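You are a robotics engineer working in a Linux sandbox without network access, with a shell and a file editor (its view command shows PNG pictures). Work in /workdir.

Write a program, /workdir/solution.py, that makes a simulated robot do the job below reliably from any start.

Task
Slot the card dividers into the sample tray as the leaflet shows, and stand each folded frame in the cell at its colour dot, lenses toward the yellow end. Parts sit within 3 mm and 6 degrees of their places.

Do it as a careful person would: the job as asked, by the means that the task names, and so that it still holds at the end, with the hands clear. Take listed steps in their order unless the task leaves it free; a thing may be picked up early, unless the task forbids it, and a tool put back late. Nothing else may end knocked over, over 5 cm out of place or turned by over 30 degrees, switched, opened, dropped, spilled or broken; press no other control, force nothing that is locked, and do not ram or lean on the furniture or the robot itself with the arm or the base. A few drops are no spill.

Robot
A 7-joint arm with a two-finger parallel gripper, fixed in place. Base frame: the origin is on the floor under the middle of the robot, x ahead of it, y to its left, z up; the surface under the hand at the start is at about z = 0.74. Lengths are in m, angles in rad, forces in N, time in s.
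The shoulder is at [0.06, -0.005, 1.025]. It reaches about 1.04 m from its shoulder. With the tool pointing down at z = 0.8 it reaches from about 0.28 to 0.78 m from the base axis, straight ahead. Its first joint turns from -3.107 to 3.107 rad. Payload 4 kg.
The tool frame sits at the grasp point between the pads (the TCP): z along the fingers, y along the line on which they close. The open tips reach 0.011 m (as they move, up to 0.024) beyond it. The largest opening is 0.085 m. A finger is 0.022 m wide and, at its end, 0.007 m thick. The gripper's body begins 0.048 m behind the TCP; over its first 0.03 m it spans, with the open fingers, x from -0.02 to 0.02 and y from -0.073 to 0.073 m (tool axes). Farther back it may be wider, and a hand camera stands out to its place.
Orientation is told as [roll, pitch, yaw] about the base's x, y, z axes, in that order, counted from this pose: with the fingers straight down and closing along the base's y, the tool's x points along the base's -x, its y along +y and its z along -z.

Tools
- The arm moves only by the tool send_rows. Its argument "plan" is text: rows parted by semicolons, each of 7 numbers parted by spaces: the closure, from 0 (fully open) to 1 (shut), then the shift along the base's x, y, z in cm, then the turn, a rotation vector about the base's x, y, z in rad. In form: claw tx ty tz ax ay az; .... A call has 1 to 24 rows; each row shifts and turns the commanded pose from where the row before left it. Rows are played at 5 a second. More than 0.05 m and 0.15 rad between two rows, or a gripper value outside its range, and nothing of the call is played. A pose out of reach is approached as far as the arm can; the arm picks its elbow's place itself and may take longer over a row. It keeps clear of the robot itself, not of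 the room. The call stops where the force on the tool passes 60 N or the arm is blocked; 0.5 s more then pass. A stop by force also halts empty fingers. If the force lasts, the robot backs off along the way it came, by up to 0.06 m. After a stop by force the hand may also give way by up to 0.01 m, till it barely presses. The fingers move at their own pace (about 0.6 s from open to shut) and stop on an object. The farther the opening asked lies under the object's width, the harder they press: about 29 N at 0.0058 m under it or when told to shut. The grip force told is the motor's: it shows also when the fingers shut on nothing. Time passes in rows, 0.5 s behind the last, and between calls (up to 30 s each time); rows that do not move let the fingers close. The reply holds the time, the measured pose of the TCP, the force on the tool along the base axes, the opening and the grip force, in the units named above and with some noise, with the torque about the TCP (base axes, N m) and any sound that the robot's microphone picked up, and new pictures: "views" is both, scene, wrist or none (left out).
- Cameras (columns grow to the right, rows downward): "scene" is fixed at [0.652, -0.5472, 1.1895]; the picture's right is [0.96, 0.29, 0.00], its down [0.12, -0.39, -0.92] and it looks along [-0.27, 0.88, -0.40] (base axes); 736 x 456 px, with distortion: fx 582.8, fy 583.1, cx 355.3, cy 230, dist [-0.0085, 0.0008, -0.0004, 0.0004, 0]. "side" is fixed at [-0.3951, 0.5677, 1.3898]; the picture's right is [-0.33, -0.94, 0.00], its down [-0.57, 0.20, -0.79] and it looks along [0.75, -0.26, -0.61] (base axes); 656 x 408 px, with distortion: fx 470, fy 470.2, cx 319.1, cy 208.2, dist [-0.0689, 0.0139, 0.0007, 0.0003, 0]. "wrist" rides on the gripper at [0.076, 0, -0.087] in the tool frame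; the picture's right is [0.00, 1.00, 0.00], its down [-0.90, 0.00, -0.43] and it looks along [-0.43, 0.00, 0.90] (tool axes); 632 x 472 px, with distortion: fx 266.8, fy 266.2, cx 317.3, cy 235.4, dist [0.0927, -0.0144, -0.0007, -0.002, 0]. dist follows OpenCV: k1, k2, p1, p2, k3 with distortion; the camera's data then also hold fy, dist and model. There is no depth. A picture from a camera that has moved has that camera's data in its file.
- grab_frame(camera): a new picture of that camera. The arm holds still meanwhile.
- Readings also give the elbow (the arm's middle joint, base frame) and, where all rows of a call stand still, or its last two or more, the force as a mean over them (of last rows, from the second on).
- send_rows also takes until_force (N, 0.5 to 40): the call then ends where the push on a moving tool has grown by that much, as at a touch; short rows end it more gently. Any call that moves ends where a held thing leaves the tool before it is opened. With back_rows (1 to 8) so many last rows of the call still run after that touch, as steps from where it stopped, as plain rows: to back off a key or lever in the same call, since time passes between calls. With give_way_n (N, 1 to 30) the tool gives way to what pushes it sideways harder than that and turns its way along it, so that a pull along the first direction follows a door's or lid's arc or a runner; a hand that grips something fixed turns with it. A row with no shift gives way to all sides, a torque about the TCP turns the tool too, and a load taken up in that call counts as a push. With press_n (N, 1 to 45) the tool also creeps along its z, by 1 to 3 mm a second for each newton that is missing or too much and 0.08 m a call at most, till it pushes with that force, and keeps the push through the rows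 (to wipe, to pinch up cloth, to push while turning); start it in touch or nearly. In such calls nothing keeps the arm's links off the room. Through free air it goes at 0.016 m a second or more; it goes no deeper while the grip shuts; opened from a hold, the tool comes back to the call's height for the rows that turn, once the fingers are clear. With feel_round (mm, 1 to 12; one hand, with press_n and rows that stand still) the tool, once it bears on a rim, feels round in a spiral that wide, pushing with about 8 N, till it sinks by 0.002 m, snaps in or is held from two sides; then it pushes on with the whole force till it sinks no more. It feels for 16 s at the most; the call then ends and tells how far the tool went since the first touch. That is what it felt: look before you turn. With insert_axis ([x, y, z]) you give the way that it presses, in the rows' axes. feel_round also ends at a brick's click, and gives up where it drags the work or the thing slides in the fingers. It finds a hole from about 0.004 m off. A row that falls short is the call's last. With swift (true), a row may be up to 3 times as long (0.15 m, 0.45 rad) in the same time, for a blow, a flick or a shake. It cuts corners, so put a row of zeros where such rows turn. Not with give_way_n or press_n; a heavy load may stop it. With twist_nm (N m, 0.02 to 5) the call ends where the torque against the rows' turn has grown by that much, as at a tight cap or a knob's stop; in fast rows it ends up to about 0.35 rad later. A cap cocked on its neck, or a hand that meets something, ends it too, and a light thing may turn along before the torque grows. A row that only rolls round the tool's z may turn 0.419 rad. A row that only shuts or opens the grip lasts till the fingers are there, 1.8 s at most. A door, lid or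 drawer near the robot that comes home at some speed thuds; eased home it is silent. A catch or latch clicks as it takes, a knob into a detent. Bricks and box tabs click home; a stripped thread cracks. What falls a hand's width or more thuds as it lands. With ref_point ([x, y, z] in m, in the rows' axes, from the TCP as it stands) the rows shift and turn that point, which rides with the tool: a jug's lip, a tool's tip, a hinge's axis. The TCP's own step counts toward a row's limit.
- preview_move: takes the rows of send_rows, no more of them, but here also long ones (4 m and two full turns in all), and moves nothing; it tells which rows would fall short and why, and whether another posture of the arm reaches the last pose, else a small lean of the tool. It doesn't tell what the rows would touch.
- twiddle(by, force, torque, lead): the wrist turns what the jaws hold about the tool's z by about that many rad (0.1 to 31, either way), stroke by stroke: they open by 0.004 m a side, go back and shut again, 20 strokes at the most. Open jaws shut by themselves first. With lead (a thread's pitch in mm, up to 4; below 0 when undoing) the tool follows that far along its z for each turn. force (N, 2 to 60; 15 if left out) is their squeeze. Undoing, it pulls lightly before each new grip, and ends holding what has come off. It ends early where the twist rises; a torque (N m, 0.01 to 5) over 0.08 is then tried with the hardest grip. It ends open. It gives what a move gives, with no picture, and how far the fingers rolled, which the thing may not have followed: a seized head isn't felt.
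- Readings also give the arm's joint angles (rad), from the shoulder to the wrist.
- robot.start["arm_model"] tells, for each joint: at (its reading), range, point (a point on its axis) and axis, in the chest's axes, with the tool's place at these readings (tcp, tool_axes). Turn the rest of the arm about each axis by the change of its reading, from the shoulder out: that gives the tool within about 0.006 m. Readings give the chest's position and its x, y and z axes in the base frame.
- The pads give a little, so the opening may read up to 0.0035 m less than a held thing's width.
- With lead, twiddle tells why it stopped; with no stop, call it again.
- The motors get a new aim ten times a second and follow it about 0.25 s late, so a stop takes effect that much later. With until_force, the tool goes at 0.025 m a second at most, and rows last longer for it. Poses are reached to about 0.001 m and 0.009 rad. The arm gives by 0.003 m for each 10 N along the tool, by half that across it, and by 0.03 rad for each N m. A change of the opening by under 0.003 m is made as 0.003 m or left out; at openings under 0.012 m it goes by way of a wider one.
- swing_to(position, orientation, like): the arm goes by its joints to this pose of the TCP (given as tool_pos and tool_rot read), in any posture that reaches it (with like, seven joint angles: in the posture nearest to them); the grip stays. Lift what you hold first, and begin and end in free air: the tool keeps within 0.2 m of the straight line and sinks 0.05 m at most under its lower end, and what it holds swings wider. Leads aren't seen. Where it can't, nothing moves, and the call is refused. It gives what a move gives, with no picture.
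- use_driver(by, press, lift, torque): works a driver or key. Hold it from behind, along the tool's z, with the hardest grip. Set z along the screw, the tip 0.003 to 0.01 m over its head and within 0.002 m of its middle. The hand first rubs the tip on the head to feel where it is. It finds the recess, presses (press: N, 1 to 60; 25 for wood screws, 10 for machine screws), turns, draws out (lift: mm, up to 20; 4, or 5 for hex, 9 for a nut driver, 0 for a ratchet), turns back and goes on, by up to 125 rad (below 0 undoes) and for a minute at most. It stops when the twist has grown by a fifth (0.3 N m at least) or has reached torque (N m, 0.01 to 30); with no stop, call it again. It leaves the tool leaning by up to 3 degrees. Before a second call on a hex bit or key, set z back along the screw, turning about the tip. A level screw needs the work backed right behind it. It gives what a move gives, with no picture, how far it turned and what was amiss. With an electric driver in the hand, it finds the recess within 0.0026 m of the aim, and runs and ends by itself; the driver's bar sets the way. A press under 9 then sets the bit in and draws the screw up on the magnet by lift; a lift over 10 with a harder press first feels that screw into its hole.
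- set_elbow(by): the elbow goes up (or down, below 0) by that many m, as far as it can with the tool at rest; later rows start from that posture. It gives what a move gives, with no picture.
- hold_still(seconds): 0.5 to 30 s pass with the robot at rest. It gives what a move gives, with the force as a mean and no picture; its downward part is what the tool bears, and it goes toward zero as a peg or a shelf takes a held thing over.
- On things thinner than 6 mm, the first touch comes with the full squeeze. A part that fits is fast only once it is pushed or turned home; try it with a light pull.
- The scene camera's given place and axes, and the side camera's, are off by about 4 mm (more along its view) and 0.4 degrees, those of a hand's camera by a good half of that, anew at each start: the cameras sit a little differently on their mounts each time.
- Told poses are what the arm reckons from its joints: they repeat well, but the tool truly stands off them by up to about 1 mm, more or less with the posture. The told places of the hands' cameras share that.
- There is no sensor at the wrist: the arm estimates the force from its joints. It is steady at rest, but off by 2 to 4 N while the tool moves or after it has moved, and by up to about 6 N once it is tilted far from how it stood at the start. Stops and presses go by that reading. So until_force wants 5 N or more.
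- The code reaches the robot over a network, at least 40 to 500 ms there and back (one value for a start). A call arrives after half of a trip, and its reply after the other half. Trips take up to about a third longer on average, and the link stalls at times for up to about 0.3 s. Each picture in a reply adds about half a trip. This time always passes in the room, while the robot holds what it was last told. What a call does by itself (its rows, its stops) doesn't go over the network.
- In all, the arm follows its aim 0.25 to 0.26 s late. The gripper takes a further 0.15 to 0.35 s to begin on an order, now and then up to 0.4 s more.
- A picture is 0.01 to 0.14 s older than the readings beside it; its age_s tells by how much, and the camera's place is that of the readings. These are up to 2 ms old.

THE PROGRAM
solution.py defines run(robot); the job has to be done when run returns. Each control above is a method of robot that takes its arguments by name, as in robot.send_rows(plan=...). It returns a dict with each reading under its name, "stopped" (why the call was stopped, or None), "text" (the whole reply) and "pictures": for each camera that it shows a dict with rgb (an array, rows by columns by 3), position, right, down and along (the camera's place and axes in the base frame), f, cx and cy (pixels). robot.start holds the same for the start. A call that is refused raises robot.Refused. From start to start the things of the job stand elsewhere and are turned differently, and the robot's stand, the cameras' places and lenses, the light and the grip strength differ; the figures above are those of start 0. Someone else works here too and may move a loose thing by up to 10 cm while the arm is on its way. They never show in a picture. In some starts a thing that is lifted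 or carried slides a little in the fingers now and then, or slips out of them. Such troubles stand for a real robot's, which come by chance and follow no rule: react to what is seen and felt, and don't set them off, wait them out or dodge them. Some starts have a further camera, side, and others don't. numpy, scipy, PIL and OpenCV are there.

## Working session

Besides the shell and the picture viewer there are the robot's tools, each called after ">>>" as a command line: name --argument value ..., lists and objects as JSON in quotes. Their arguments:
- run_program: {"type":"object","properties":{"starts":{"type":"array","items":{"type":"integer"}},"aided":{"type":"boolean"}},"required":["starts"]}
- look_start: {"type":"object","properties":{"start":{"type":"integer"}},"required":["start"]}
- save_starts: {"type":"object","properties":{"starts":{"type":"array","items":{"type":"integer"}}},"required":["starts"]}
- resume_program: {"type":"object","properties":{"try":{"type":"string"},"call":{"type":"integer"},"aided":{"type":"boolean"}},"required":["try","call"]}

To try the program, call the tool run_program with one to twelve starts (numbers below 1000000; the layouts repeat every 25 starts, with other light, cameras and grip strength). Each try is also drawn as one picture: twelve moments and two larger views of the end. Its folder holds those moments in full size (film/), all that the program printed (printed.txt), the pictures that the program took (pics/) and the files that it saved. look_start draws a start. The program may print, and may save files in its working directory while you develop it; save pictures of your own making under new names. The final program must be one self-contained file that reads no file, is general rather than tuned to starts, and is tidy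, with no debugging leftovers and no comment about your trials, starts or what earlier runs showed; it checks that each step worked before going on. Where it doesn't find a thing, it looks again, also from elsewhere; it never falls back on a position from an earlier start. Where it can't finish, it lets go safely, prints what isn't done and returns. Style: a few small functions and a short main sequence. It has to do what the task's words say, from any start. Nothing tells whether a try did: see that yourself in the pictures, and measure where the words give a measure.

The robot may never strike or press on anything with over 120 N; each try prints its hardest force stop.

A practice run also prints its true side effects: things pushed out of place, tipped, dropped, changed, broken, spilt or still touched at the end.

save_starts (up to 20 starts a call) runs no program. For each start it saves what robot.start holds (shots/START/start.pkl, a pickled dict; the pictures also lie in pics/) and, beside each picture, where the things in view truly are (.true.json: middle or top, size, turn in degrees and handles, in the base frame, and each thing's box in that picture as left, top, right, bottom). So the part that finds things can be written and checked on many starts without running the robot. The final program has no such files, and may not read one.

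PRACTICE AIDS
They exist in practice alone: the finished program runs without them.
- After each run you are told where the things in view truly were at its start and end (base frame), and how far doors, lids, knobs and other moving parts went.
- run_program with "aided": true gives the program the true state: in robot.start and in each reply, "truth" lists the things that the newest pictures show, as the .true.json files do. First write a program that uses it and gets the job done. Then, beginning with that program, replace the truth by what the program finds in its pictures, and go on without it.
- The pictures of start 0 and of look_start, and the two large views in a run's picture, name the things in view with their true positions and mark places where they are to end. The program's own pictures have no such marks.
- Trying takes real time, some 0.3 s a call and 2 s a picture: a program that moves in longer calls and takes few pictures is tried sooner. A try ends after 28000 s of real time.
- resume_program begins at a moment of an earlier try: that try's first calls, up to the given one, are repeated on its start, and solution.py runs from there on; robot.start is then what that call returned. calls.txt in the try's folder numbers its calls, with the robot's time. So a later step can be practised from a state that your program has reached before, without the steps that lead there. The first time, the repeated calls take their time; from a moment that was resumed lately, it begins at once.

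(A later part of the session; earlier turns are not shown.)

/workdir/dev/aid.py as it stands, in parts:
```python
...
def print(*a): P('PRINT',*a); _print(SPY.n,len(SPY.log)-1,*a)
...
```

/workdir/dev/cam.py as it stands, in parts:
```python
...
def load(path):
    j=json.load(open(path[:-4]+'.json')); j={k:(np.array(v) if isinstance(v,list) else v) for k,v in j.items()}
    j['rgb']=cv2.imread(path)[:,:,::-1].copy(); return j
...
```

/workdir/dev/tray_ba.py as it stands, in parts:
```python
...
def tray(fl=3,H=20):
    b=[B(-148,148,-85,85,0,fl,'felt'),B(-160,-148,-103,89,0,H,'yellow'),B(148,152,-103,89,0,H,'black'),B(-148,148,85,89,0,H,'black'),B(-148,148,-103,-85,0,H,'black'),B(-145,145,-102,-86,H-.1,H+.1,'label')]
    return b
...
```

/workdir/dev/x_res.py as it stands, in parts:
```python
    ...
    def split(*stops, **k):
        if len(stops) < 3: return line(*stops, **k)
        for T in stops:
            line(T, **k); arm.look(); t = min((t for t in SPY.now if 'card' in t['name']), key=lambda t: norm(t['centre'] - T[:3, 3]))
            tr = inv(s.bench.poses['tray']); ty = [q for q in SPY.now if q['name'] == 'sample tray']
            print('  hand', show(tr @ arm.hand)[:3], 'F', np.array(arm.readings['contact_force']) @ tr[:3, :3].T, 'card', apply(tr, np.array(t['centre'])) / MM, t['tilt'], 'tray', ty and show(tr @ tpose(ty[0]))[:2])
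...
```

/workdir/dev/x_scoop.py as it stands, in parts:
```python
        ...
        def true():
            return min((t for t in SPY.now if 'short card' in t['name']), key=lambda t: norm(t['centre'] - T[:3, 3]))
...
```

>>> run_program --starts '[300,301,302,303,304,305,306,307,308,309]'

```text
start 300: the program ran to its end; ended at 627 s after 347 calls; force stops 0; side effects: none; picture: runs/047_start300/film.png
truly, at the start (base frame, m): sample tray middle [0.416, 0.397, 0.75], turned -42.0 degrees; long card divider middle [0.225, 0.283, 0.758], turned -41.0 degrees; long card divider middle [0.25, 0.312, 0.758], turned -41.0 degrees; short card divider middle [0.121, 0.648, 0.758], turned 45.0 degrees; short card divider middle [0.147, 0.623, 0.758], turned 45.0 degrees; short card divider middle [0.173, 0.597, 0.758], turned 45.0 degrees; short card divider middle [0.198, 0.572, 0.758], turned 45.0 degrees; short card divider middle [0.224, 0.547, 0.758], turned 45.0 degrees; sample frame middle [0.668, 0.261, 0.761], turned -145.0 degrees; sample frame middle [0.433, 0.104, 0.761], turned -148.0 degrees; sample frame middle [0.694, 0.167, 0.761], turned -138.0 degrees; sample frame middle [0.611, -0.003, 0.761], turned -158.0 degrees; sample frame middle [0.534, 0.228, 0.761], turned 52.0 degrees; sample frame middle [0.558, 0.125, 0.761], turned -142.0 degrees; left temple middle [0.52, 0.235, 0.766], turned to 8.0 degrees (shut 8.0, open 90.0); right temple middle [0.532, 0.234, 0.766], turned to 0.0 degrees (shut 0.0, open 90.0)
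truly, at the end (base frame, m): sample tray middle [0.417, 0.396, 0.75], turned -43.0 degrees; long card divider middle [0.474, 0.454, 0.758], turned 137.0 degrees; long card divider middle [0.374, 0.344, 0.758], turned 137.0 degrees; short card divider middle [0.497, 0.332, 0.758], turned 47.0 degrees; short card divider middle [0.46, 0.365, 0.758], turned 47.0 degrees; short card divider middle [0.424, 0.399, 0.758], turned 47.0 degrees; short card divider middle [0.387, 0.432, 0.758], turned 47.0 degrees; short card divider middle [0.351, 0.466, 0.758], turned 47.0 degrees; sample frame middle [0.327, 0.488, 0.765], turned -133.0 degrees; sample frame middle [0.364, 0.455, 0.765], turned -132.0 degrees; sample frame middle [0.401, 0.421, 0.765], turned -133.0 degrees; sample frame middle [0.438, 0.387, 0.765], turned -132.0 degrees; sample frame middle [0.472, 0.354, 0.765], turned -132.0 degrees; sample frame middle [0.51, 0.319, 0.765], turned -133.0 degrees; left temple middle [0.486, 0.346, 0.77], turned to 8.0 degrees (shut 8.0, open 90.0); right temple middle [0.474, 0.347, 0.77], turned to 0.0 degrees (shut 0.0, open 90.0)
truly, parts that move: left temple turns from 8 (shut) to 90 (open) degrees: 8 at the start, 8 to 8 on the way, 8 at the end; right temple turns from 0 (shut) to 90 (open) degrees: 0 at the start, 0 to 0 on the way, 0 at the end; left temple turns from 8 (shut) to 90 (open) degrees: 8 at the start, 8 to 8 on the way, 8 at the end; left temple turns from 8 (shut) to 90 (open) degrees: 8 at the start, 8 to 8 on the way, 8 at the end; left temple turns from 8 (shut) to 90 (open) degrees: 8 at the start, 8 to 8 on the way, 8 at the end; left temple turns from 8 (shut) to 90 (open) degrees: 8 at the start, 8 to 8 on the way, 8 at the end

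start 301: the program ran to its end; ended at 597 s after 389 calls; force stops 0; side effects: none; picture: runs/047_start301/film.png
truly, at the start (base frame, m): sample tray middle [0.499, 0.384, 0.75], turned -58.0 degrees; long card divider middle [0.298, 0.269, 0.758], turned -39.0 degrees; long card divider middle [0.322, 0.299, 0.758], turned -39.0 degrees; short card divider middle [0.215, 0.669, 0.758], turned 79.0 degrees; short card divider middle [0.25, 0.662, 0.758], turned 79.0 degrees; short card divider middle [0.285, 0.655, 0.758], turned 79.0 degrees; short card divider middle [0.32, 0.648, 0.758], turned 79.0 degrees; short card divider middle [0.356, 0.64, 0.758], turned 79.0 degrees; sample frame middle [0.713, 0.211, 0.761], turned -137.0 degrees; sample frame middle [0.533, 0.103, 0.761], turned 53.0 degrees; sample frame middle [0.823, 0.147, 0.761], turned 117.0 degrees; sample frame middle [0.767, 0.07, 0.761], turned -29.0 degrees; sample frame middle [0.687, 0.271, 0.761], turned 34.0 degrees; sample frame middle [0.619, 0.075, 0.761], turned -130.0 degrees; right temple middle [0.531, 0.109, 0.766], turned to 0.0 degrees (shut 0.0, open 90.0); left temple middle [0.519, 0.109, 0.766], turned to 8.0 degrees (shut 8.0, open 90.0)
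truly, at the end (base frame, m): sample tray middle [0.5, 0.384, 0.75], turned -58.0 degrees; long card divider middle [0.57, 0.424, 0.758], turned -58.0 degrees; long card divider middle [0.444, 0.345, 0.758], turned -58.0 degrees; short card divider middle [0.559, 0.301, 0.758], turned 32.0 degrees; short card divider middle [0.533, 0.342, 0.758], turned 32.0 degrees; short card divider middle [0.507, 0.385, 0.758], turned 32.0 degrees; short card divider middle [0.481, 0.427, 0.758], turned 32.0 degrees; short card divider middle [0.455, 0.469, 0.758], turned 32.0 degrees; sample frame middle [0.439, 0.496, 0.765], turned -148.0 degrees; sample frame middle [0.465, 0.452, 0.765], turned -148.0 degrees; sample frame middle [0.492, 0.411, 0.765], turned -148.0 degrees; sample frame middle [0.517, 0.368, 0.765], turned -148.0 degrees; sample frame middle [0.543, 0.327, 0.765], turned -148.0 degrees; sample frame middle [0.568, 0.284, 0.765], turned -148.0 degrees; left temple middle [0.554, 0.316, 0.77], turned to 8.0 degrees (shut 8.0, open 90.0); right temple middle [0.543, 0.321, 0.77], turned to 0.0 degrees (shut 0.0, open 90.0)
truly, parts that move: right temple turns from 0 (shut) to 90 (open) degrees: 0 at the start, 0 to 0.1 on the way, 0 at the end; left temple turns from 8 (shut) to 90 (open) degrees: 8 at the start, 8 to 8 on the way, 8 at the end; right temple turns from 0 (shut) to 90 (open) degrees: 0 at the start, 0 to 0 on the way, 0 at the end; right temple turns from 0 (shut) to 90 (open) degrees: 0 at the start, 0 to 0 on the way, 0 at the end; left temple turns from 8 (shut) to 90 (open) degrees: 8 at the start, 8 to 8 on the way, 8 at the end; left temple turns from 8 (shut) to 90 (open) degrees: 8 at the start, 8 to 8 on the way, 8 at the end; left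 temple turns from 8 (shut) to 90 (open) degrees: 8 at the start, 8 to 8 on the way, 8 at the end

start 302: the program ran to its end; ended at 562 s after 350 calls; force stops 0; side effects: none; picture: runs/047_start302/film.png
truly, at the start (base frame, m): sample tray middle [0.563, 0.392, 0.75], turned -43.0 degrees; long card divider middle [0.399, 0.269, 0.758], turned -50.0 degrees; long card divider middle [0.428, 0.293, 0.758], turned -50.0 degrees; short card divider middle [0.288, 0.643, 0.758], turned 41.0 degrees; short card divider middle [0.312, 0.616, 0.758], turned 41.0 degrees; short card divider middle [0.336, 0.588, 0.758], turned 41.0 degrees; short card divider middle [0.359, 0.561, 0.758], turned 41.0 degrees; short card divider middle [0.383, 0.534, 0.758], turned 41.0 degrees; sample frame middle [0.791, 0.233, 0.761], turned -151.0 degrees; sample frame middle [0.622, 0.152, 0.761], turned -135.0 degrees; sample frame middle [0.876, 0.085, 0.761], turned 61.0 degrees; sample frame middle [0.73, 0.019, 0.761], turned 171.0 degrees; sample frame middle [0.747, 0.289, 0.761], turned 62.0 degrees; sample frame middle [0.66, 0.089, 0.761], turned -129.0 degrees; steel test ball middle [0.216, 0.496, 0.752], turned -61.0 degrees; odds tin middle [0.216, 0.496, 0.749], turned -61.0 degrees
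truly, at the end (base frame, m): sample tray middle [0.563, 0.392, 0.75], turned -43.0 degrees; long card divider middle [0.62, 0.448, 0.758], turned -43.0 degrees; long card divider middle [0.519, 0.34, 0.758], turned -43.0 degrees; short card divider middle [0.642, 0.326, 0.758], turned 47.0 degrees; short card divider middle [0.606, 0.36, 0.758], turned 47.0 degrees; short card divider middle [0.57, 0.394, 0.758], turned 47.0 degrees; short card divider middle [0.534, 0.428, 0.758], turned 47.0 degrees; short card divider middle [0.498, 0.462, 0.758], turned 47.0 degrees; sample frame middle [0.475, 0.483, 0.765], turned -133.0 degrees; sample frame middle [0.511, 0.45, 0.765], turned -133.0 degrees; sample frame middle [0.548, 0.417, 0.765], turned -133.0 degrees; sample frame middle [0.583, 0.382, 0.765], turned -132.0 degrees; sample frame middle [0.619, 0.348, 0.765], turned -133.0 degrees; sample frame middle [0.656, 0.314, 0.765], turned -133.0 degrees; left temple middle [0.632, 0.34, 0.77], turned to 8.0 degrees (shut 8.0, open 90.0); right temple middle [0.62, 0.341, 0.77], turned to 0.0 degrees (shut 0.0, open 90.0)
truly, parts that move: left temple turns from 8 (shut) to 90 (open) degrees: 8 at the start, 8 to 8 on the way, 8 at the end; right temple turns from 0 (shut) to 90 (open) degrees: 0 at the start, 0 to 0 on the way, 0 at the end; right temple turns from 0 (shut) to 90 (open) degrees: 0 at the start, 0 to 0 on the way, 0 at the end; right temple turns from 0 (shut) to 90 (open) degrees: 0 at the start, 0 to 0 on the way, 0 at the end

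start 303: the program ran to its end; ended at 753 s after 400 calls; force stops 0; side effects: none; picture: runs/047_start303/film.png
truly, at the start (base frame, m): sample tray middle [0.49, 0.379, 0.75], turned -59.0 degrees; long card divider middle [0.338, 0.23, 0.758], turned -43.0 degrees; long card divider middle [0.364, 0.257, 0.758], turned -43.0 degrees; short card divider middle [0.23, 0.65, 0.758], turned 13.0 degrees; short card divider middle [0.239, 0.615, 0.758], turned 13.0 degrees; short card divider middle [0.247, 0.58, 0.758], turned 13.0 degrees; short card divider middle [0.255, 0.545, 0.758], turned 13.0 degrees; short card divider middle [0.264, 0.51, 0.758], turned 13.0 degrees; sample frame middle [0.756, 0.172, 0.761], turned 41.0 degrees; sample frame middle [0.557, 0.075, 0.761], turned 50.0 degrees; sample frame middle [0.806, 0.067, 0.761], turned -29.0 degrees; sample frame middle [0.693, 0.003, 0.761], turned -151.0 degrees; sample frame middle [0.712, 0.294, 0.761], turned 35.0 degrees; sample frame middle [0.626, 0.029, 0.761], turned -144.0 degrees; long divider holder middle [0.351, 0.244, 0.746], turned -43.0 degrees; steel test ball middle [0.183, 0.384, 0.752], turned -27.0 degrees
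truly, at the end (base frame, m): sample tray middle [0.491, 0.377, 0.75], turned -59.0 degrees; long card divider middle [0.562, 0.416, 0.758], turned -59.0 degrees; long card divider middle [0.434, 0.339, 0.758], turned -59.0 degrees; short card divider middle [0.549, 0.293, 0.758], turned 31.0 degrees; short card divider middle [0.523, 0.335, 0.758], turned 31.0 degrees; short card divider middle [0.498, 0.378, 0.758], turned 31.0 degrees; short card divider middle [0.472, 0.42, 0.758], turned 31.0 degrees; short card divider middle [0.447, 0.462, 0.758], turned 31.0 degrees; sample frame middle [0.431, 0.49, 0.765], turned -149.0 degrees; sample frame middle [0.457, 0.449, 0.765], turned -148.0 degrees; sample frame middle [0.482, 0.405, 0.765], turned -146.0 degrees; sample frame middle [0.508, 0.363, 0.765], turned -148.0 degrees; sample frame middle [0.534, 0.321, 0.765], turned -149.0 degrees; sample frame middle [0.558, 0.277, 0.765], turned -149.0 degrees; left temple middle [0.544, 0.309, 0.77], turned to 8.0 degrees (shut 8.0, open 90.0); right temple middle [0.533, 0.314, 0.77], turned to 0.0 degrees (shut 0.0, open 90.0)
truly, parts that move: left temple turns from 8 (shut) to 90 (open) degrees: 8 at the start, 8 to 8 on the way, 8 at the end; right temple turns from 0 (shut) to 90 (open) degrees: 0 at the start, 0 to 0.1 on the way, 0 at the end

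start 304: the program ran to its end; ended at 620 s after 343 calls; force stops 0; side effects: none; picture: runs/047_start304/film.png
truly, at the start (base frame, m): sample tray middle [0.415, 0.36, 0.75], turned -46.0 degrees; long card divider middle [0.273, 0.181, 0.758], turned -41.0 degrees; long card divider middle [0.298, 0.21, 0.758], turned -41.0 degrees; short card divider middle [0.172, 0.628, 0.758], turned 66.0 degrees; short card divider middle [0.205, 0.613, 0.758], turned 66.0 degrees; short card divider middle [0.238, 0.599, 0.758], turned 66.0 degrees; short card divider middle [0.271, 0.584, 0.758], turned 66.0 degrees; short card divider middle [0.303, 0.569, 0.758], turned 66.0 degrees; sample frame middle [0.655, 0.162, 0.761], turned -140.0 degrees; sample frame middle [0.483, 0.083, 0.761], turned -120.0 degrees; sample frame middle [0.773, 0.132, 0.761], turned -170.0 degrees; sample frame middle [0.723, -0.032, 0.761], turned -123.0 degrees; sample frame middle [0.613, 0.214, 0.761], turned -137.0 degrees; sample frame middle [0.552, -0.031, 0.761], turned -151.0 degrees; steel test ball middle [0.094, 0.428, 0.752], turned -24.0 degrees; odds tin middle [0.094, 0.428, 0.749], turned -24.0 degrees
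truly, at the end (base frame, m): sample tray middle [0.416, 0.359, 0.75], turned -46.0 degrees; long card divider middle [0.476, 0.413, 0.758], turned -46.0 degrees; long card divider middle [0.369, 0.31, 0.758], turned -46.0 degrees; short card divider middle [0.354, 0.433, 0.758], turned 44.0 degrees; short card divider middle [0.388, 0.397, 0.758], turned 44.0 degrees; short card divider middle [0.422, 0.362, 0.758], turned 44.0 degrees; short card divider middle [0.457, 0.326, 0.758], turned 44.0 degrees; short card divider middle [0.49, 0.29, 0.758], turned 44.0 degrees; sample frame middle [0.334, 0.457, 0.765], turned -136.0 degrees; sample frame middle [0.367, 0.421, 0.765], turned -136.0 degrees; sample frame middle [0.402, 0.384, 0.765], turned -135.0 degrees; sample frame middle [0.436, 0.349, 0.765], turned -136.0 degrees; sample frame middle [0.47, 0.313, 0.765], turned -136.0 degrees; sample frame middle [0.504, 0.276, 0.765], turned -136.0 degrees; left temple middle [0.482, 0.304, 0.77], turned to 8.0 degrees (shut 8.0, open 90.0); right temple middle [0.471, 0.306, 0.77], turned to 0.0 degrees (shut 0.0, open 90.0)
truly, parts that move: left temple turns from 8 (shut) to 90 (open) degrees: 8 at the start, 8 to 8 on the way, 8 at the end; right temple turns from 0 (shut) to 90 (open) degrees: 0 at the start, 0 to 0.1 on the way, 0 at the end; right temple turns from 0 (shut) to 90 (open) degrees: 0 at the start, 0 to 0 on the way, 0 at the end; right temple turns from 0 (shut) to 90 (open) degrees: 0 at the start, 0 to 0 on the way, 0 at the end

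start 305: the program ran to its end; ended at 559 s after 326 calls; force stops 0; side effects: none; picture: runs/047_start305/film.png
truly, at the start (base frame, m): sample tray middle [0.377, 0.348, 0.75], turned -43.0 degrees; long card divider middle [0.283, 0.193, 0.758], turned -42.0 degrees; long card divider middle [0.309, 0.221, 0.758], turned -42.0 degrees; short card divider middle [0.167, 0.656, 0.758], turned 12.0 degrees; short card divider middle [0.175, 0.62, 0.758], turned 12.0 degrees; short card divider middle [0.183, 0.585, 0.758], turned 12.0 degrees; short card divider middle [0.19, 0.55, 0.758], turned 12.0 degrees; short card divider middle [0.198, 0.515, 0.758], turned 12.0 degrees; sample frame middle [0.713, 0.354, 0.761], turned 44.0 degrees; sample frame middle [0.469, 0.089, 0.761], turned -130.0 degrees; sample frame middle [0.765, 0.052, 0.761], turned -126.0 degrees; sample frame middle [0.65, 0.138, 0.761], turned 120.0 degrees; sample frame middle [0.563, 0.218, 0.761], turned 47.0 degrees; sample frame middle [0.527, 0.036, 0.761], turned -121.0 degrees; right temple middle [0.53, 0.03, 0.766], turned to 0.0 degrees (shut 0.0, open 90.0); left temple middle [0.483, 0.082, 0.766], turned to 8.0 degrees (shut 8.0, open 90.0)
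truly, at the end (base frame, m): sample tray middle [0.377, 0.348, 0.75], turned -43.0 degrees; long card divider middle [0.434, 0.405, 0.758], turned -43.0 degrees; long card divider middle [0.333, 0.296, 0.758], turned -43.0 degrees; short card divider middle [0.312, 0.418, 0.758], turned 47.0 degrees; short card divider middle [0.348, 0.384, 0.758], turned 47.0 degrees; short card divider middle [0.384, 0.35, 0.758], turned 47.0 degrees; short card divider middle [0.42, 0.317, 0.758], turned 47.0 degrees; short card divider middle [0.456, 0.283, 0.758], turned 47.0 degrees; sample frame middle [0.289, 0.44, 0.765], turned -132.0 degrees; sample frame middle [0.326, 0.406, 0.765], turned -133.0 degrees; sample frame middle [0.361, 0.372, 0.765], turned -133.0 degrees; sample frame middle [0.398, 0.339, 0.765], turned -133.0 degrees; sample frame middle [0.434, 0.305, 0.765], turned -133.0 degrees; sample frame middle [0.47, 0.271, 0.765], turned -133.0 degrees; left temple middle [0.447, 0.298, 0.77], turned to 8.0 degrees (shut 8.0, open 90.0); right temple middle [0.436, 0.299, 0.77], turned to 0.0 degrees (shut 0.0, open 90.0)
truly, parts that move: right temple turns from 0 (shut) to 90 (open) degrees: 0 at the start, 0 to 0 on the way, 0 at the end; left temple turns from 8 (shut) to 90 (open) degrees: 8 at the start, 8 to 8 on the way, 8 at the end

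start 306: the program ran to its end; ended at 515 s after 335 calls; force stops 0; side effects: none; picture: runs/047_start306/film.png
truly, at the start (base frame, m): sample tray middle [0.447, 0.312, 0.75], turned -43.0 degrees; long card divider middle [0.278, 0.175, 0.758], turned -40.0 degrees; long card divider middle [0.302, 0.204, 0.758], turned -40.0 degrees; short card divider middle [0.176, 0.561, 0.758], turned 54.0 degrees; short card divider middle [0.205, 0.54, 0.758], turned 54.0 degrees; short card divider middle [0.234, 0.519, 0.758], turned 54.0 degrees; short card divider middle [0.264, 0.498, 0.758], turned 54.0 degrees; short card divider middle [0.293, 0.477, 0.758], turned 54.0 degrees; sample frame middle [0.619, 0.082, 0.761], turned -133.0 degrees; sample frame middle [0.517, 0.104, 0.761], turned 37.0 degrees; sample frame middle [0.915, 0.129, 0.761], turned -33.0 degrees; sample frame middle [0.71, -0.033, 0.761], turned -113.0 degrees; sample frame middle [0.677, 0.228, 0.761], turned 24.0 degrees; sample frame middle [0.671, 0.032, 0.761], turned 39.0 degrees; left temple middle [0.505, 0.114, 0.766], turned to 8.0 degrees (shut 8.0, open 90.0); right temple middle [0.517, 0.11, 0.766], turned to 0.0 degrees (shut 0.0, open 90.0)
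truly, at the end (base frame, m): sample tray middle [0.448, 0.312, 0.75], turned -43.0 degrees; long card divider middle [0.505, 0.369, 0.758], turned -43.0 degrees; long card divider middle [0.404, 0.26, 0.758], turned -43.0 degrees; short card divider middle [0.382, 0.382, 0.758], turned 47.0 degrees; short card divider middle [0.419, 0.348, 0.758], turned 47.0 degrees; short card divider middle [0.455, 0.314, 0.758], turned 47.0 degrees; short card divider middle [0.491, 0.281, 0.758], turned 47.0 degrees; short card divider middle [0.528, 0.247, 0.758], turned 47.0 degrees; sample frame middle [0.359, 0.403, 0.765], turned -133.0 degrees; sample frame middle [0.396, 0.369, 0.765], turned -132.0 degrees; sample frame middle [0.433, 0.336, 0.765], turned -133.0 degrees; sample frame middle [0.468, 0.301, 0.765], turned -133.0 degrees; sample frame middle [0.505, 0.269, 0.765], turned -133.0 degrees; sample frame middle [0.541, 0.234, 0.765], turned -131.0 degrees; left temple middle [0.518, 0.261, 0.77], turned to 8.0 degrees (shut 8.0, open 90.0); right temple middle [0.543, 0.228, 0.77], turned to 0.0 degrees (shut 0.0, open 90.0)
truly, parts that move: left temple turns from 8 (shut) to 90 (open) degrees: 8 at the start, 8 to 8 on the way, 8 at the end; right temple turns from 0 (shut) to 90 (open) degrees: 0 at the start, 0 to 0.1 on the way, 0 at the end; right temple turns from 0 (shut) to 90 (open) degrees: 0 at the start, 0 to 0 on the way, 0 at the end; right temple turns from 0 (shut) to 90 (open) degrees: 0 at the start, 0 to 0 on the way, 0 at the end; left temple turns from 8 (shut) to 90 (open) degrees: 8 at the start, 8 to 8 on the way, 8 at the end; left temple turns from 8 (shut) to 90 (open) degrees: 8 at the start, 8 to 8 on the way, 8 at the end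; left temple turns from 8 (shut) to 90 (open) degrees: 8 at the start, 8 to 8 on the way, 8 at the end; left temple turns from 8 (shut) to 90 (open) degrees: 8 at the start, 8 to 8 on the way, 8 at the end

start 307: the program ran to its end; ended at 621 s after 352 calls; force stops 0; side effects: none; picture: runs/047_start307/film.png
truly, at the start (base frame, m): sample tray middle [0.416, 0.391, 0.75], turned -65.0 degrees; long card divider middle [0.26, 0.203, 0.758], turned -38.0 degrees; long card divider middle [0.284, 0.233, 0.758], turned -38.0 degrees; short card divider middle [0.194, 0.705, 0.758], turned 38.0 degrees; short card divider middle [0.216, 0.676, 0.758], turned 38.0 degrees; short card divider middle [0.238, 0.648, 0.758], turned 38.0 degrees; short card divider middle [0.26, 0.619, 0.758], turned 38.0 degrees; short card divider middle [0.282, 0.591, 0.758], turned 38.0 degrees; sample frame middle [0.731, 0.243, 0.761], turned -162.0 degrees; sample frame middle [0.434, 0.092, 0.761], turned -130.0 degrees; sample frame middle [0.81, 0.202, 0.761], turned -126.0 degrees; sample frame middle [0.61, 0.002, 0.761], turned -116.0 degrees; sample frame middle [0.543, 0.206, 0.761], turned 42.0 degrees; sample frame middle [0.501, 0.041, 0.761], turned -150.0 degrees; steel test ball middle [0.106, 0.415, 0.752], turned -73.0 degrees; odds tin middle [0.106, 0.415, 0.749], turned -73.0 degrees
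truly, at the end (base frame, m): sample tray middle [0.416, 0.39, 0.75], turned -65.0 degrees; long card divider middle [0.49, 0.421, 0.758], turned -65.0 degrees; long card divider middle [0.356, 0.359, 0.758], turned -65.0 degrees; short card divider middle [0.465, 0.3, 0.758], turned 25.0 degrees; short card divider middle [0.444, 0.345, 0.758], turned 25.0 degrees; short card divider middle [0.423, 0.39, 0.758], turned 25.0 degrees; short card divider middle [0.402, 0.434, 0.758], turned 25.0 degrees; short card divider middle [0.382, 0.48, 0.758], turned 25.0 degrees; sample frame middle [0.368, 0.509, 0.765], turned -155.0 degrees; sample frame middle [0.389, 0.463, 0.765], turned -155.0 degrees; sample frame middle [0.411, 0.419, 0.765], turned -155.0 degrees; sample frame middle [0.431, 0.374, 0.765], turned -155.0 degrees; sample frame middle [0.452, 0.329, 0.765], turned -155.0 degrees; sample frame middle [0.472, 0.283, 0.765], turned -155.0 degrees; left temple middle [0.482, 0.271, 0.77], turned to 8.0 degrees (shut 8.0, open 90.0); right temple middle [0.471, 0.277, 0.77], turned to 0.0 degrees (shut 0.0, open 90.0)
truly, parts that move: right temple turns from 0 (shut) to 90 (open) degrees: 0 at the start, 0 to 0.1 on the way, 0 at the end; left temple turns from 8 (shut) to 90 (open) degrees: 8 at the start, 8 to 8 on the way, 8 at the end; left temple turns from 8 (shut) to 90 (open) degrees: 8 at the start, 8 to 8 on the way, 8 at the end; left temple turns from 8 (shut) to 90 (open) degrees: 8 at the start, 8 to 8 on the way, 8 at the end

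start 308: the program ran to its end; ended at 528 s after 336 calls; force stops 0; side effects: none; picture: runs/047_start308/film.png
truly, at the start (base frame, m): sample tray middle [0.534, 0.312, 0.75], turned -44.0 degrees; long card divider middle [0.38, 0.175, 0.758], turned -41.0 degrees; long card divider middle [0.404, 0.204, 0.758], turned -41.0 degrees; short card divider middle [0.287, 0.585, 0.758], turned 38.0 degrees; short card divider middle [0.309, 0.557, 0.758], turned 38.0 degrees; short card divider middle [0.331, 0.528, 0.758], turned 38.0 degrees; short card divider middle [0.353, 0.5, 0.758], turned 38.0 degrees; short card divider middle [0.375, 0.472, 0.758], turned 38.0 degrees; sample frame middle [0.83, 0.153, 0.761], turned -145.0 degrees; sample frame middle [0.589, 0.085, 0.761], turned 48.0 degrees; sample frame middle [0.88, 0.06, 0.761], turned -12.0 degrees; sample frame middle [0.778, -0.12, 0.761], turned 38.0 degrees; sample frame middle [0.713, 0.18, 0.761], turned -111.0 degrees; sample frame middle [0.705, -0.001, 0.761], turned -179.0 degrees; left temple middle [0.576, 0.092, 0.766], turned to 8.0 degrees (shut 8.0, open 90.0); right temple middle [0.588, 0.091, 0.766], turned to 0.0 degrees (shut 0.0, open 90.0)
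truly, at the end (base frame, m): sample tray middle [0.535, 0.312, 0.75], turned -44.0 degrees; long card divider middle [0.593, 0.367, 0.758], turned -44.0 degrees; long card divider middle [0.49, 0.261, 0.758], turned -44.0 degrees; short card divider middle [0.612, 0.244, 0.758], turned 46.0 degrees; short card divider middle [0.577, 0.279, 0.758], turned 46.0 degrees; short card divider middle [0.542, 0.314, 0.758], turned 46.0 degrees; short card divider middle [0.506, 0.349, 0.758], turned 46.0 degrees; short card divider middle [0.471, 0.383, 0.758], turned 46.0 degrees; sample frame middle [0.449, 0.405, 0.765], turned -133.0 degrees; sample frame middle [0.484, 0.371, 0.765], turned -134.0 degrees; sample frame middle [0.52, 0.336, 0.765], turned -134.0 degrees; sample frame middle [0.554, 0.3, 0.765], turned -134.0 degrees; sample frame middle [0.59, 0.267, 0.765], turned -134.0 degrees; sample frame middle [0.626, 0.231, 0.765], turned -134.0 degrees; left temple middle [0.603, 0.259, 0.77], turned to 8.0 degrees (shut 8.0, open 90.0); right temple middle [0.627, 0.225, 0.77], turned to 0.0 degrees (shut 0.0, open 90.0)
truly, parts that move: left temple turns from 8 (shut) to 90 (open) degrees: 8 at the start, 8 to 8 on the way, 8 at the end; right temple turns from 0 (shut) to 90 (open) degrees: 0 at the start, 0 to 0.1 on the way, 0 at the end

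start 309: the program ran to its end; ended at 548 s after 325 calls; force stops 0; side effects: none; picture: runs/047_start309/film.png
truly, at the start (base frame, m): sample tray middle [0.38, 0.388, 0.75], turned -42.0 degrees; long card divider middle [0.24, 0.207, 0.758], turned -47.0 degrees; long card divider middle [0.268, 0.233, 0.758], turned -47.0 degrees; short card divider middle [0.111, 0.666, 0.758], turned 54.0 degrees; short card divider middle [0.14, 0.645, 0.758], turned 54.0 degrees; short card divider middle [0.169, 0.624, 0.758], turned 54.0 degrees; short card divider middle [0.199, 0.603, 0.758], turned 54.0 degrees; short card divider middle [0.228, 0.582, 0.758], turned 54.0 degrees; sample frame middle [0.633, 0.186, 0.761], turned 88.0 degrees; sample frame middle [0.45, 0.114, 0.761], turned -139.0 degrees; sample frame middle [0.724, 0.131, 0.761], turned -120.0 degrees; sample frame middle [0.591, -0.065, 0.761], turned 11.0 degrees; sample frame middle [0.573, 0.258, 0.761], turned -135.0 degrees; sample frame middle [0.511, 0.053, 0.761], turned 57.0 degrees; right temple middle [0.509, 0.059, 0.766], turned to 0.0 degrees (shut 0.0, open 90.0); left temple middle [0.497, 0.058, 0.766], turned to 8.0 degrees (shut 8.0, open 90.0)
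truly, at the end (base frame, m): sample tray middle [0.381, 0.387, 0.75], turned -42.0 degrees; long card divider middle [0.438, 0.445, 0.758], turned 138.0 degrees; long card divider middle [0.338, 0.335, 0.758], turned 138.0 degrees; short card divider middle [0.461, 0.323, 0.758], turned 48.0 degrees; short card divider middle [0.424, 0.357, 0.758], turned 48.0 degrees; short card divider middle [0.388, 0.39, 0.758], turned 48.0 degrees; short card divider middle [0.351, 0.423, 0.758], turned 48.0 degrees; short card divider middle [0.314, 0.457, 0.758], turned 48.0 degrees; sample frame middle [0.292, 0.478, 0.765], turned -132.0 degrees; sample frame middle [0.328, 0.445, 0.765], turned -132.0 degrees; sample frame middle [0.365, 0.411, 0.765], turned -132.0 degrees; sample frame middle [0.402, 0.377, 0.765], turned -131.0 degrees; sample frame middle [0.438, 0.344, 0.765], turned -132.0 degrees; sample frame middle [0.476, 0.31, 0.765], turned -132.0 degrees; left temple middle [0.451, 0.336, 0.77], turned to 8.0 degrees (shut 8.0, open 90.0); right temple middle [0.439, 0.338, 0.77], turned to 0.0 degrees (shut 0.0, open 90.0)
truly, parts that move: right temple turns from 0 (shut) to 90 (open) degrees: 0 at the start, 0 to 0 on the way, 0 at the end; left temple turns from 8 (shut) to 90 (open) degrees: 8 at the start, 8 to 8 on the way, 8 at the end; left temple turns from 8 (shut) to 90 (open) degrees: 8 at the start, 8 to 8 on the way, 8 at the end; left temple turns from 8 (shut) to 90 (open) degrees: 8 at the start, 8 to 8 on the way, 8 at the end
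```

```bash
cd /workdir && cat > dev/check.py <<'E'
import sys,numpy as np
# lines: start | tray x y yaw | 2 long x y yaw | 5 short | 6 frames   (mm, degrees)
for line in sys.stdin:
    if not line.strip(): continue
    n,*p=line.split('|'); tray,L,S,F=[np.array(q.split(),float).reshape(-1,3) for q in p]
    a=np.radians(tray[0,2]); R=np.array([[np.cos(a),-np.sin(a)],[np.sin(a),np.cos(a)]]); o=tray[0,:2]+R@[4,7]
    own=lambda P:(P[:,:2]-o)@R
    l=own(L); l=l[l[:,1].argsort()]-[[0,-74.3],[0,74.3]]
    s=own(S); s=s[s[:,0].argsort()]-[[(i-2)*49.7,0] for i in range(5)]
    f=own(F); f=f[f[:,0].argsort()]-[[(i-2.5)*49.7-2.3,0] for i in range(6)]
    w=lambda d,m:np.abs((d+m/2)%m-m/2).max()
    print(n,'long %.1f mm %d deg | short %.1f mm %d deg | frames %.1f mm %d deg'%(np.hypot(*l.T).max(),w(L[:,2]-tray[0,2],180),np.hypot(*s.T).max(),w(S[:,2]-tray[0,2]-90,180),np.hypot(*f.T).max(),w(F[:,2]-tray[0,2]+90,360)),'mean frame',f.mean(0).round(1))
E
sed -i 's/49.7-2.3,0/49.7-7.3,0/' dev/check.py
python3 dev/check.py <<'E'
300|417 396 -43|474 454 137 374 344 137|497 332 47 460 365 47 424 399 47 387 432 47 351 466 47|327 488 -133 364 455 -132 401 421 -133 438 387 -132 472 354 -132 510 319 -133
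301|500 384 -58|570 424 -58 444 345 -58|559 301 32 533 342 32 507 385 32 481 427 32 455 469 32|439 496 -148 465 452 -148 492 411 -148 517 368 -148 543 327 -148 568 284 -148
302|563 392 -43|620 448 -43 519 340 -43|642 326 47 606 360 47 570 394 47 534 428 47 498 462 47|475 483 -133 511 450 -133 548 417 -133 583 382 -132 619 348 -133 656 314 -133
303|491 377 -59|562 416 -59 434 339 -59|549 293 31 523 335 31 498 378 31 472 420 31 447 462 31|431 490 -149 457 449 -148 482 405 -146 508 363 -148 534 321 -149 558 277 -149
304|416 359 -46|476 413 -46 369 310 -46|354 433 44 388 397 44 422 362 44 457 326 44 490 290 44|334 457 -136 367 421 -136 402 384 -135 436 349 -136 470 313 -136 504 276 -136
305|377 348 -43|434 405 -43 333 296 -43|312 418 47 348 384 47 384 350 47 420 317 47 456 283 47|289 440 -132 326 406 -133 361 372 -133 398 339 -133 434 305 -133 470 271 -133
306|448 312 -43|505 369 -43 404 260 -43|382 382 47 419 348 47 455 314 47 491 281 47 528 247 47|359 403 -133 396 369 -132 433 336 -133 468 301 -133 505 269 -133 541 234 -131
307|416 390 -65|490 421 -65 356 359 -65|465 300 25 444 345 25 423 390 25 402 434 25 382 480 25|368 509 -155 389 463 -155 411 419 -155 431 374 -155 452 329 -155 472 283 -155
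308|535 312 -44|593 367 -44 490 261 -44|612 244 46 577 279 46 542 314 46 506 349 46 471 383 46|449 405 -133 484 371 -134 520 336 -134 554 300 -134 590 267 -134 626 231 -134
309|381 387 -42|438 445 138 338 335 138|461 323 48 424 357 48 388 390 48 351 423 48 314 457 48|292 478 -132 328 445 -132 365 411 -132 402 377 -131 438 344 -132 476 310 -132
E
cat runs/047_start30*/printed.txt | head; ls runs/047_start300 runs/047_start300/pics | tail -8
cat > dev/ends.py <<'E'
import sys,glob,cv2,numpy as np
ims=[]
for d in sorted(glob.glob(f'/workdir/runs/{sys.argv[1]}_*')):
    f=sorted(glob.glob(d+'/pics/*_wrist.png'))[-3]
    im=cv2.resize(cv2.imread(f),(474,354),interpolation=cv2.INTER_AREA); cv2.putText(im,d.split('start')[1],(5,22),0,.7,(0,255,255),2); ims.append(im)
while len(ims)%4: ims.append(ims[0]*0)
cv2.imwrite('/workdir/v/m.jpg',np.vstack([np.hstack(ims[i:i+4]) for i in range(0,len(ims),4)]))
E
python3 dev/ends.py 047
```

```text
300 long 1.9 mm 0 deg | short 1.5 mm 0 deg | frames 2.4 mm 1 deg mean frame [-0.9 -0. ]
301 long 1.1 mm 0 deg | short 2.0 mm 0 deg | frames 2.3 mm 0 deg mean frame [ 0.6 -0.6]
302 long 1.6 mm 0 deg | short 1.5 mm 0 deg | frames 1.2 mm 1 deg mean frame [ 0.2 -0.3]
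303 long 1.4 mm 0 deg | short 1.7 mm 0 deg | frames 1.7 mm 3 deg mean frame [-0.8  0.1]
304 long 1.5 mm 0 deg | short 2.9 mm 0 deg | frames 2.1 mm 1 deg mean frame [-0.2  0.4]
305 long 1.4 mm 0 deg | short 1.5 mm 0 deg | frames 1.2 mm 1 deg mean frame [0.1 0.3]
306 long 1.4 mm 0 deg | short 1.2 mm 0 deg | frames 1.5 mm 2 deg mean frame [ 0.5 -0.5]
307 long 1.4 mm 0 deg | short 1.3 mm 0 deg | frames 1.5 mm 0 deg mean frame [-0.4 -0.3]
308 long 1.5 mm 0 deg | short 2.5 mm 0 deg | frames 2.5 mm 1 deg mean frame [ 0.5 -0.9]
309 long 1.2 mm 0 deg | short 1.8 mm 0 deg | frames 1.3 mm 1 deg mean frame [ 0.4 -0. ]
379_wrist.json
379_wrist.png
382_wrist.json
382_wrist.png
384_wrist.json
384_wrist.png
386_wrist.json
386_wrist.png
```

View /workdir/v/m.jpg

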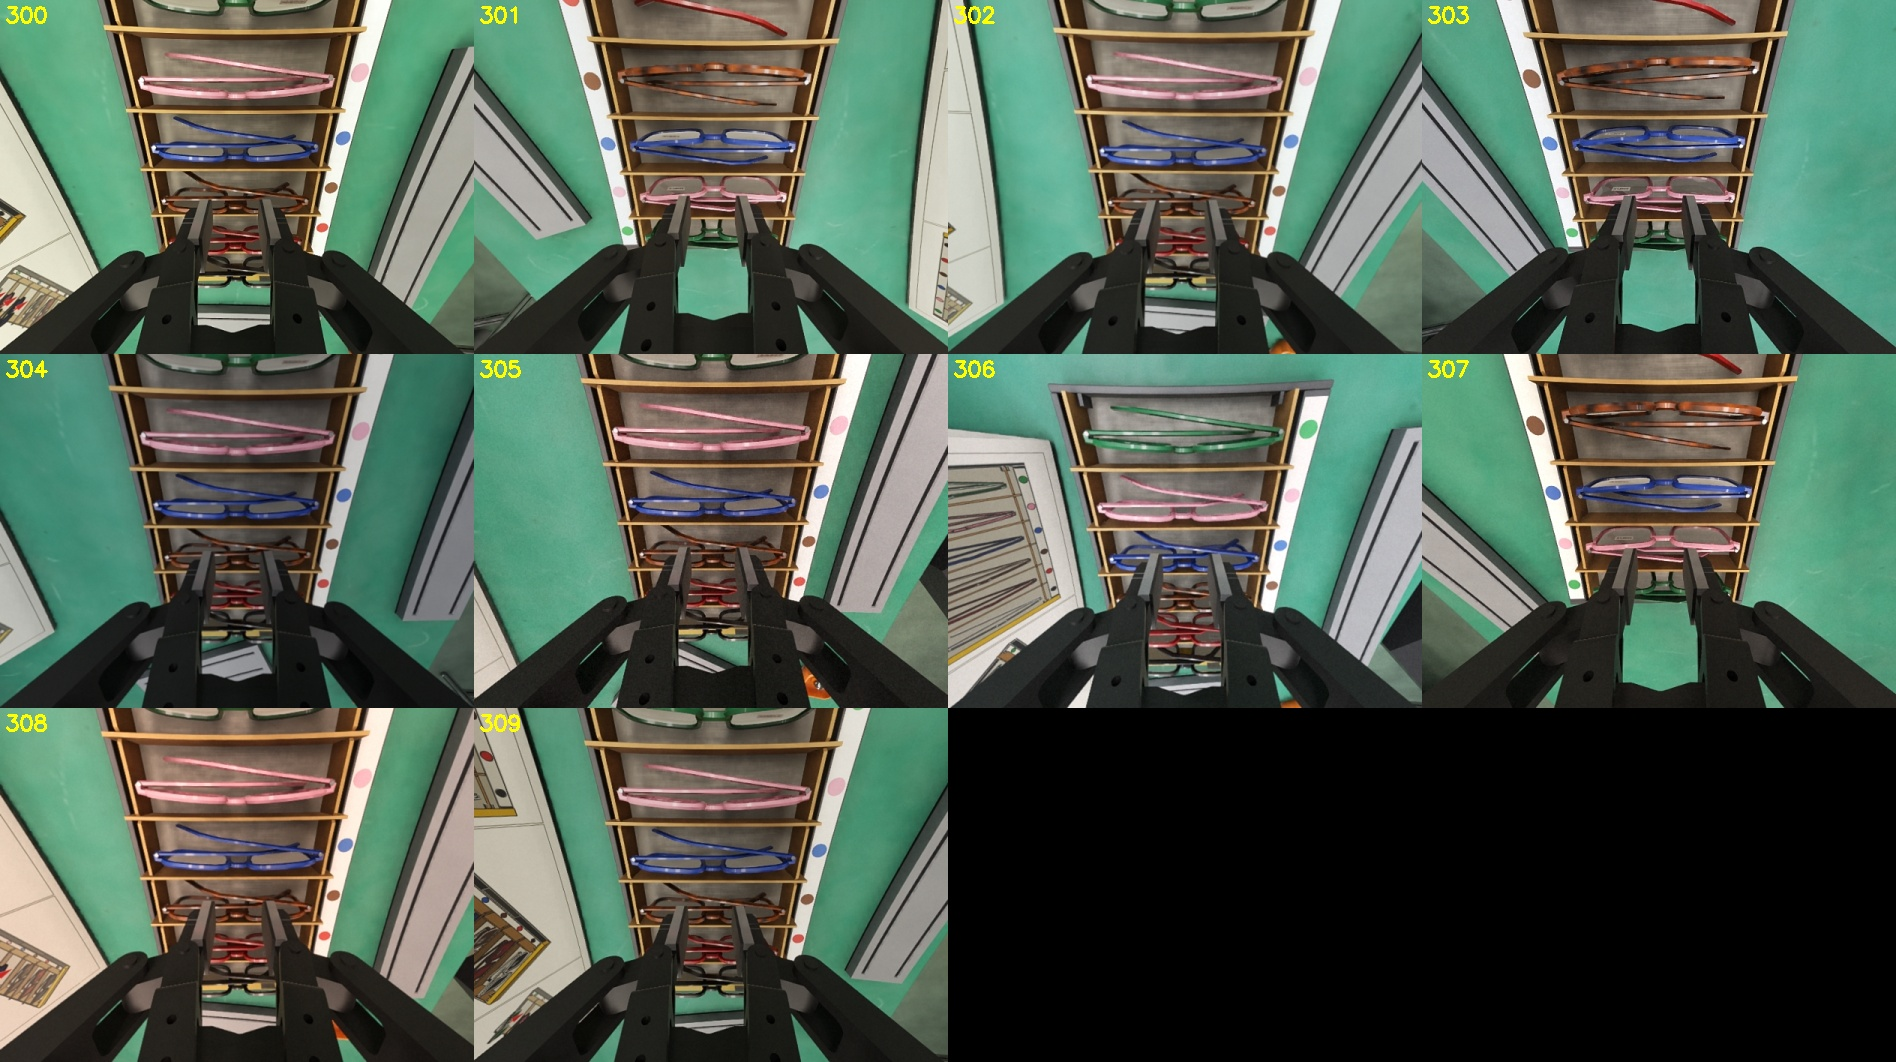

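```bash
cd /workdir && python3 - <<'E'
import pickle,glob,numpy as np
np.set_printoptions(precision=2,suppress=True,linewidth=200)
L=pickle.load(open('runs/044_start204/log.pkl','rb'))
print([t for t in L['log'][-1]['truth'] if t['name'] in('sample tray','short card divider','sample frame')][:8])
rows=[];fr=[]
for f in sorted(glob.glob('runs/04[2456]*/log.pkl')):
    L=pickle.load(open(f,'rb'))
    if len(L['log'])<60: continue
    seen={}
    for e in L['log'][-6:]:
        for t in e['truth']:
            if 'centre' in t and t['name'] in('sample tray','short card divider','sample frame','long card divider'): seen[(t['name'],tuple(np.round(t['centre'],2)))]=t
    tr=[t for t in seen.values() if t['name']=='sample tray']
    if not tr: continue
    tr=tr[0]; a=np.radians(tr['yaw']); R=np.array([[np.cos(a),-np.sin(a)],[np.sin(a),np.cos(a)]]); o=np.array(tr['centre'][:2])*1000+R@[4,7]
    for t in seen.values():
        p=(np.array(t['centre'][:2])*1000-o)@R
        if t['name']=='short card divider': i=round(p[0]/49.7); rows.append((i,p[0]-i*49.7,p[1]))
        if t['name']=='sample frame': i=round((p[0]+7.3)/49.7+2.5); fr.append((i,p[0]-(i-2.5)*49.7+7.3,p[1]))
for name,A in (('short',np.array(rows)),('frames',np.array(fr))):
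    for i in np.unique(A[:,0]):
        B=A[A[:,0]==i,1:]; print(name,i,len(B),'mean',B.mean(0),'sd',B.std(0),'max',np.hypot(*B.T).max().round(1))
E
```

```text
[{'name': 'sample tray', 'centre': [0.415, 0.359, 0.75], 'size': [0.312, 0.192, 0.02], 'yaw': -46.0, 'tilt': 0, 'foot_top_z': [0.74, 0.76]}, {'name': 'short card divider', 'centre': [0.354, 0.433, 0.758], 'size': [0.168, 0.002, 0.028], 'yaw': 44.0, 'tilt': 1, 'foot_top_z': [0.744, 0.772]}, {'name': 'short card divider', 'centre': [0.388, 0.397, 0.758], 'size': [0.168, 0.002, 0.028], 'yaw': 44.0, 'tilt': 0, 'foot_top_z': [0.744, 0.772]}, {'name': 'short card divider', 'centre': [0.422, 0.361, 0.758], 'size': [0.168, 0.002, 0.028], 'yaw': 44.0, 'tilt': 1, 'foot_top_z': [0.744, 0.772]}, {'name': 'short card divider', 'centre': [0.457, 0.325, 0.758], 'size': [0.168, 0.002, 0.028], 'yaw': 44.0, 'tilt': 2, 'foot_top_z': [0.744, 0.772]}, {'name': 'short card divider', 'centre': [0.491, 0.289, 0.758], 'size': [0.168, 0.002, 0.028], 'yaw': 44.0, 'tilt': 0, 'foot_top_z': [0.744, 0.772]}, {'name': 'sample frame', 'centre': [0.333, 0.456, 0.765], 'size': [0.137, 0.013, 0.043], 'yaw': -136.0, 'tilt': 0, 'foot_top_z': [0.744, 0.787]}, {'name': 'sample frame', 'centre': [0.367, 0.421, 0.765], 'size': [0.137, 0.013, 0.043], 'yaw': -136.0, 'tilt': 0, 'foot_top_z': [0.744, 0.787]}]
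short -2.0 28 mean [-0.49 -0.48] sd [0.54 0.6 ] max 2.0
short -1.0 28 mean [-0.72 -0.61] sd [0.51 0.51] max 2.1
short 0.0 28 mean [-0.92 -0.67] sd [0.49 0.43] max 2.1
short 1.0 28 mean [-1.13 -0.78] sd [0.6  0.48] max 2.6
short 2.0 28 mean [-1.39 -0.79] sd [0.62 0.69] max 2.9
frames 0.0 28 mean [0.25 0.04] sd [0.56 0.61] max 1.6
frames 1.0 28 mean [0.1  0.25] sd [0.88 0.75] max 2.1
frames 2.0 28 mean [-0.13 -0.26] sd [0.93 0.77] max 2.1
frames 3.0 28 mean [-0.25 -0.19] sd [0.8  0.46] max 1.8
frames 4.0 28 mean [-0.48 -0.55] sd [0.73 0.78] max 1.8
frames 5.0 28 mean [-0.35 -0.8 ] sd [0.74 0.96] max 2.9
```

```bash
cd /workdir && python3 - <<'E'
import json,glob,collections
names=collections.Counter(); ex={}
for f in glob.glob('shots/*/pics/*.true.json')+glob.glob('start0/pics/*.true.json'):
    d=json.load(open(f)); d=d if isinstance(d,list) else d
    if isinstance(d,dict): 
        for k in d: names['KEY '+k]+=1
        d=[x for v in d.values() if isinstance(v,list) for x in v if isinstance(x,dict)]
    for t in d:
        k=(t.get('name'),tuple(sorted(t))); names[k]+=1; ex[k]=t
for k,v in names.items(): print(v,k)
E
sed -n '/^PITCH/,/^TOPPLED/p' solution.py | sed -n '1,10p;/def tray/,+30p;/^TRAY/,+14p' | cut -c1-170; ls start0/pics
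```

```text
75 KEY time_s
75 KEY things
75 ('sample tray', ('box', 'centre', 'foot_top_z', 'name', 'size', 'tilt', 'yaw'))
150 ('long card divider', ('box', 'centre', 'foot_top_z', 'name', 'size', 'tilt', 'yaw'))
62 ('short card divider', ('centre', 'foot_top_z', 'name', 'size', 'tilt', 'yaw'))
18 ('sample frame', ('centre', 'foot_top_z', 'name', 'size', 'tilt', 'yaw'))
432 ('sample frame', ('box', 'centre', 'foot_top_z', 'name', 'size', 'tilt', 'yaw'))
27 ('right temple', ('axis', 'box', 'centre', 'handles', 'moves', 'name', 'now', 'pivot', 'shut_open'))
35 ('left temple', ('axis', 'box', 'centre', 'handles', 'moves', 'name', 'now', 'pivot', 'shut_open'))
313 ('short card divider', ('box', 'centre', 'foot_top_z', 'name', 'size', 'tilt', 'yaw'))
9 ('right temple', ('axis', 'centre', 'handles', 'moves', 'name', 'now', 'pivot', 'shut_open'))
27 ('long divider holder', ('box', 'centre', 'foot_top_z', 'name', 'size', 'tilt', 'yaw'))
19 ('steel test ball', ('box', 'centre', 'foot_top_z', 'name', 'size', 'tilt', 'yaw'))
11 ('steel test ball', ('centre', 'foot_top_z', 'name', 'size', 'tilt', 'yaw'))
18 ('odds tin', ('box', 'centre', 'foot_top_z', 'name', 'size', 'tilt', 'yaw'))
4 ('left temple', ('axis', 'centre', 'handles', 'moves', 'name', 'now', 'pivot', 'shut_open'))
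PITCH = 49.7 * MM       # from cell to cell
RAIL = 74.3 * MM        # from the tray's middle to a long divider
FLOOR = 4 * MM          # of the tray, and of the holders' slots
CARD_HEIGHT, HOLDER_TOP = 28 * MM, 13 * MM
LONG_SLOTS, SHORT_SLOTS = np.array([19, -19]) * MM, np.array([72, 36, 0, -36, -72]) * MM    # in the holders
TIP = 24.2 * MM         # of nearly shut fingers, below the TCP


def contrast(colours, step, lightness):
    """How far colours go along a step in colour, with that much weight on lightness."""
TRAY = Solid([box(-148, 148, -85, 85, 0, 4, "felt"), box(-159.6, -147.7, -102.8, 89.2, 0, 20, "yellow"),
              box(148, 152, -103, 89, 0, 20, "wall"), box(-148, 148, 85, 89, 0, 20, "wall"),
              box(-148, 148, -103, -85, 0, 20, "wall"), box(-143.8, 143.8, -101.6, -86.2, 20, 20.1, "label")],
             [((i - 2.5) * PITCH, -93.9 * MM, 20.1 * MM) for i in range(6)])
GUIDES = Solid([box(x, x + 8, y, y + 11, 4, 20, "wall") for x in (-148, 140) for y in (-80, 69)])   # in the tray
LENSES = Solid([box(x - 24, x + 24, -2.6, -2.4, 4.3, 38.3, "lens") for x in (-34.6, 34.6)])
FOOTPRINT = Solid([box(-65, 65, -25, 25, 0, 5, "lens")])     # of a fallen frame
BULK = Solid([box(-68, 68, -8, 20, 0, 43, "lens")])          # of a frame
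LONG_CARD = Card(147, [(n * PITCH, 0, 21 * MM) for n in range(-2, 3)])
SHORT_CARD = Card(84, [(x, 0, 7 * MM) for x in (-RAIL, RAIL)])
LONG_HOLDER = Solid([box(-158, 158, -30, 30, 0, 13, "holder")])
SHORT_HOLDER = Solid([box(-95, 95, -85, 85, 0, 13, "holder")])
TIN = Solid([box(-26, 26, -26, 26, 0, 18, "tin")])
FRAMES = {name: Wire(colour, {"green": 1.0, "pink": 0.0}.get(name, 0.15), frame_lines())
          for name, colour in FRAME_COLOURS.items()}
000_scene.json
000_scene.png
000_side.json
000_side.png
000_wrist.json
000_wrist.png
```

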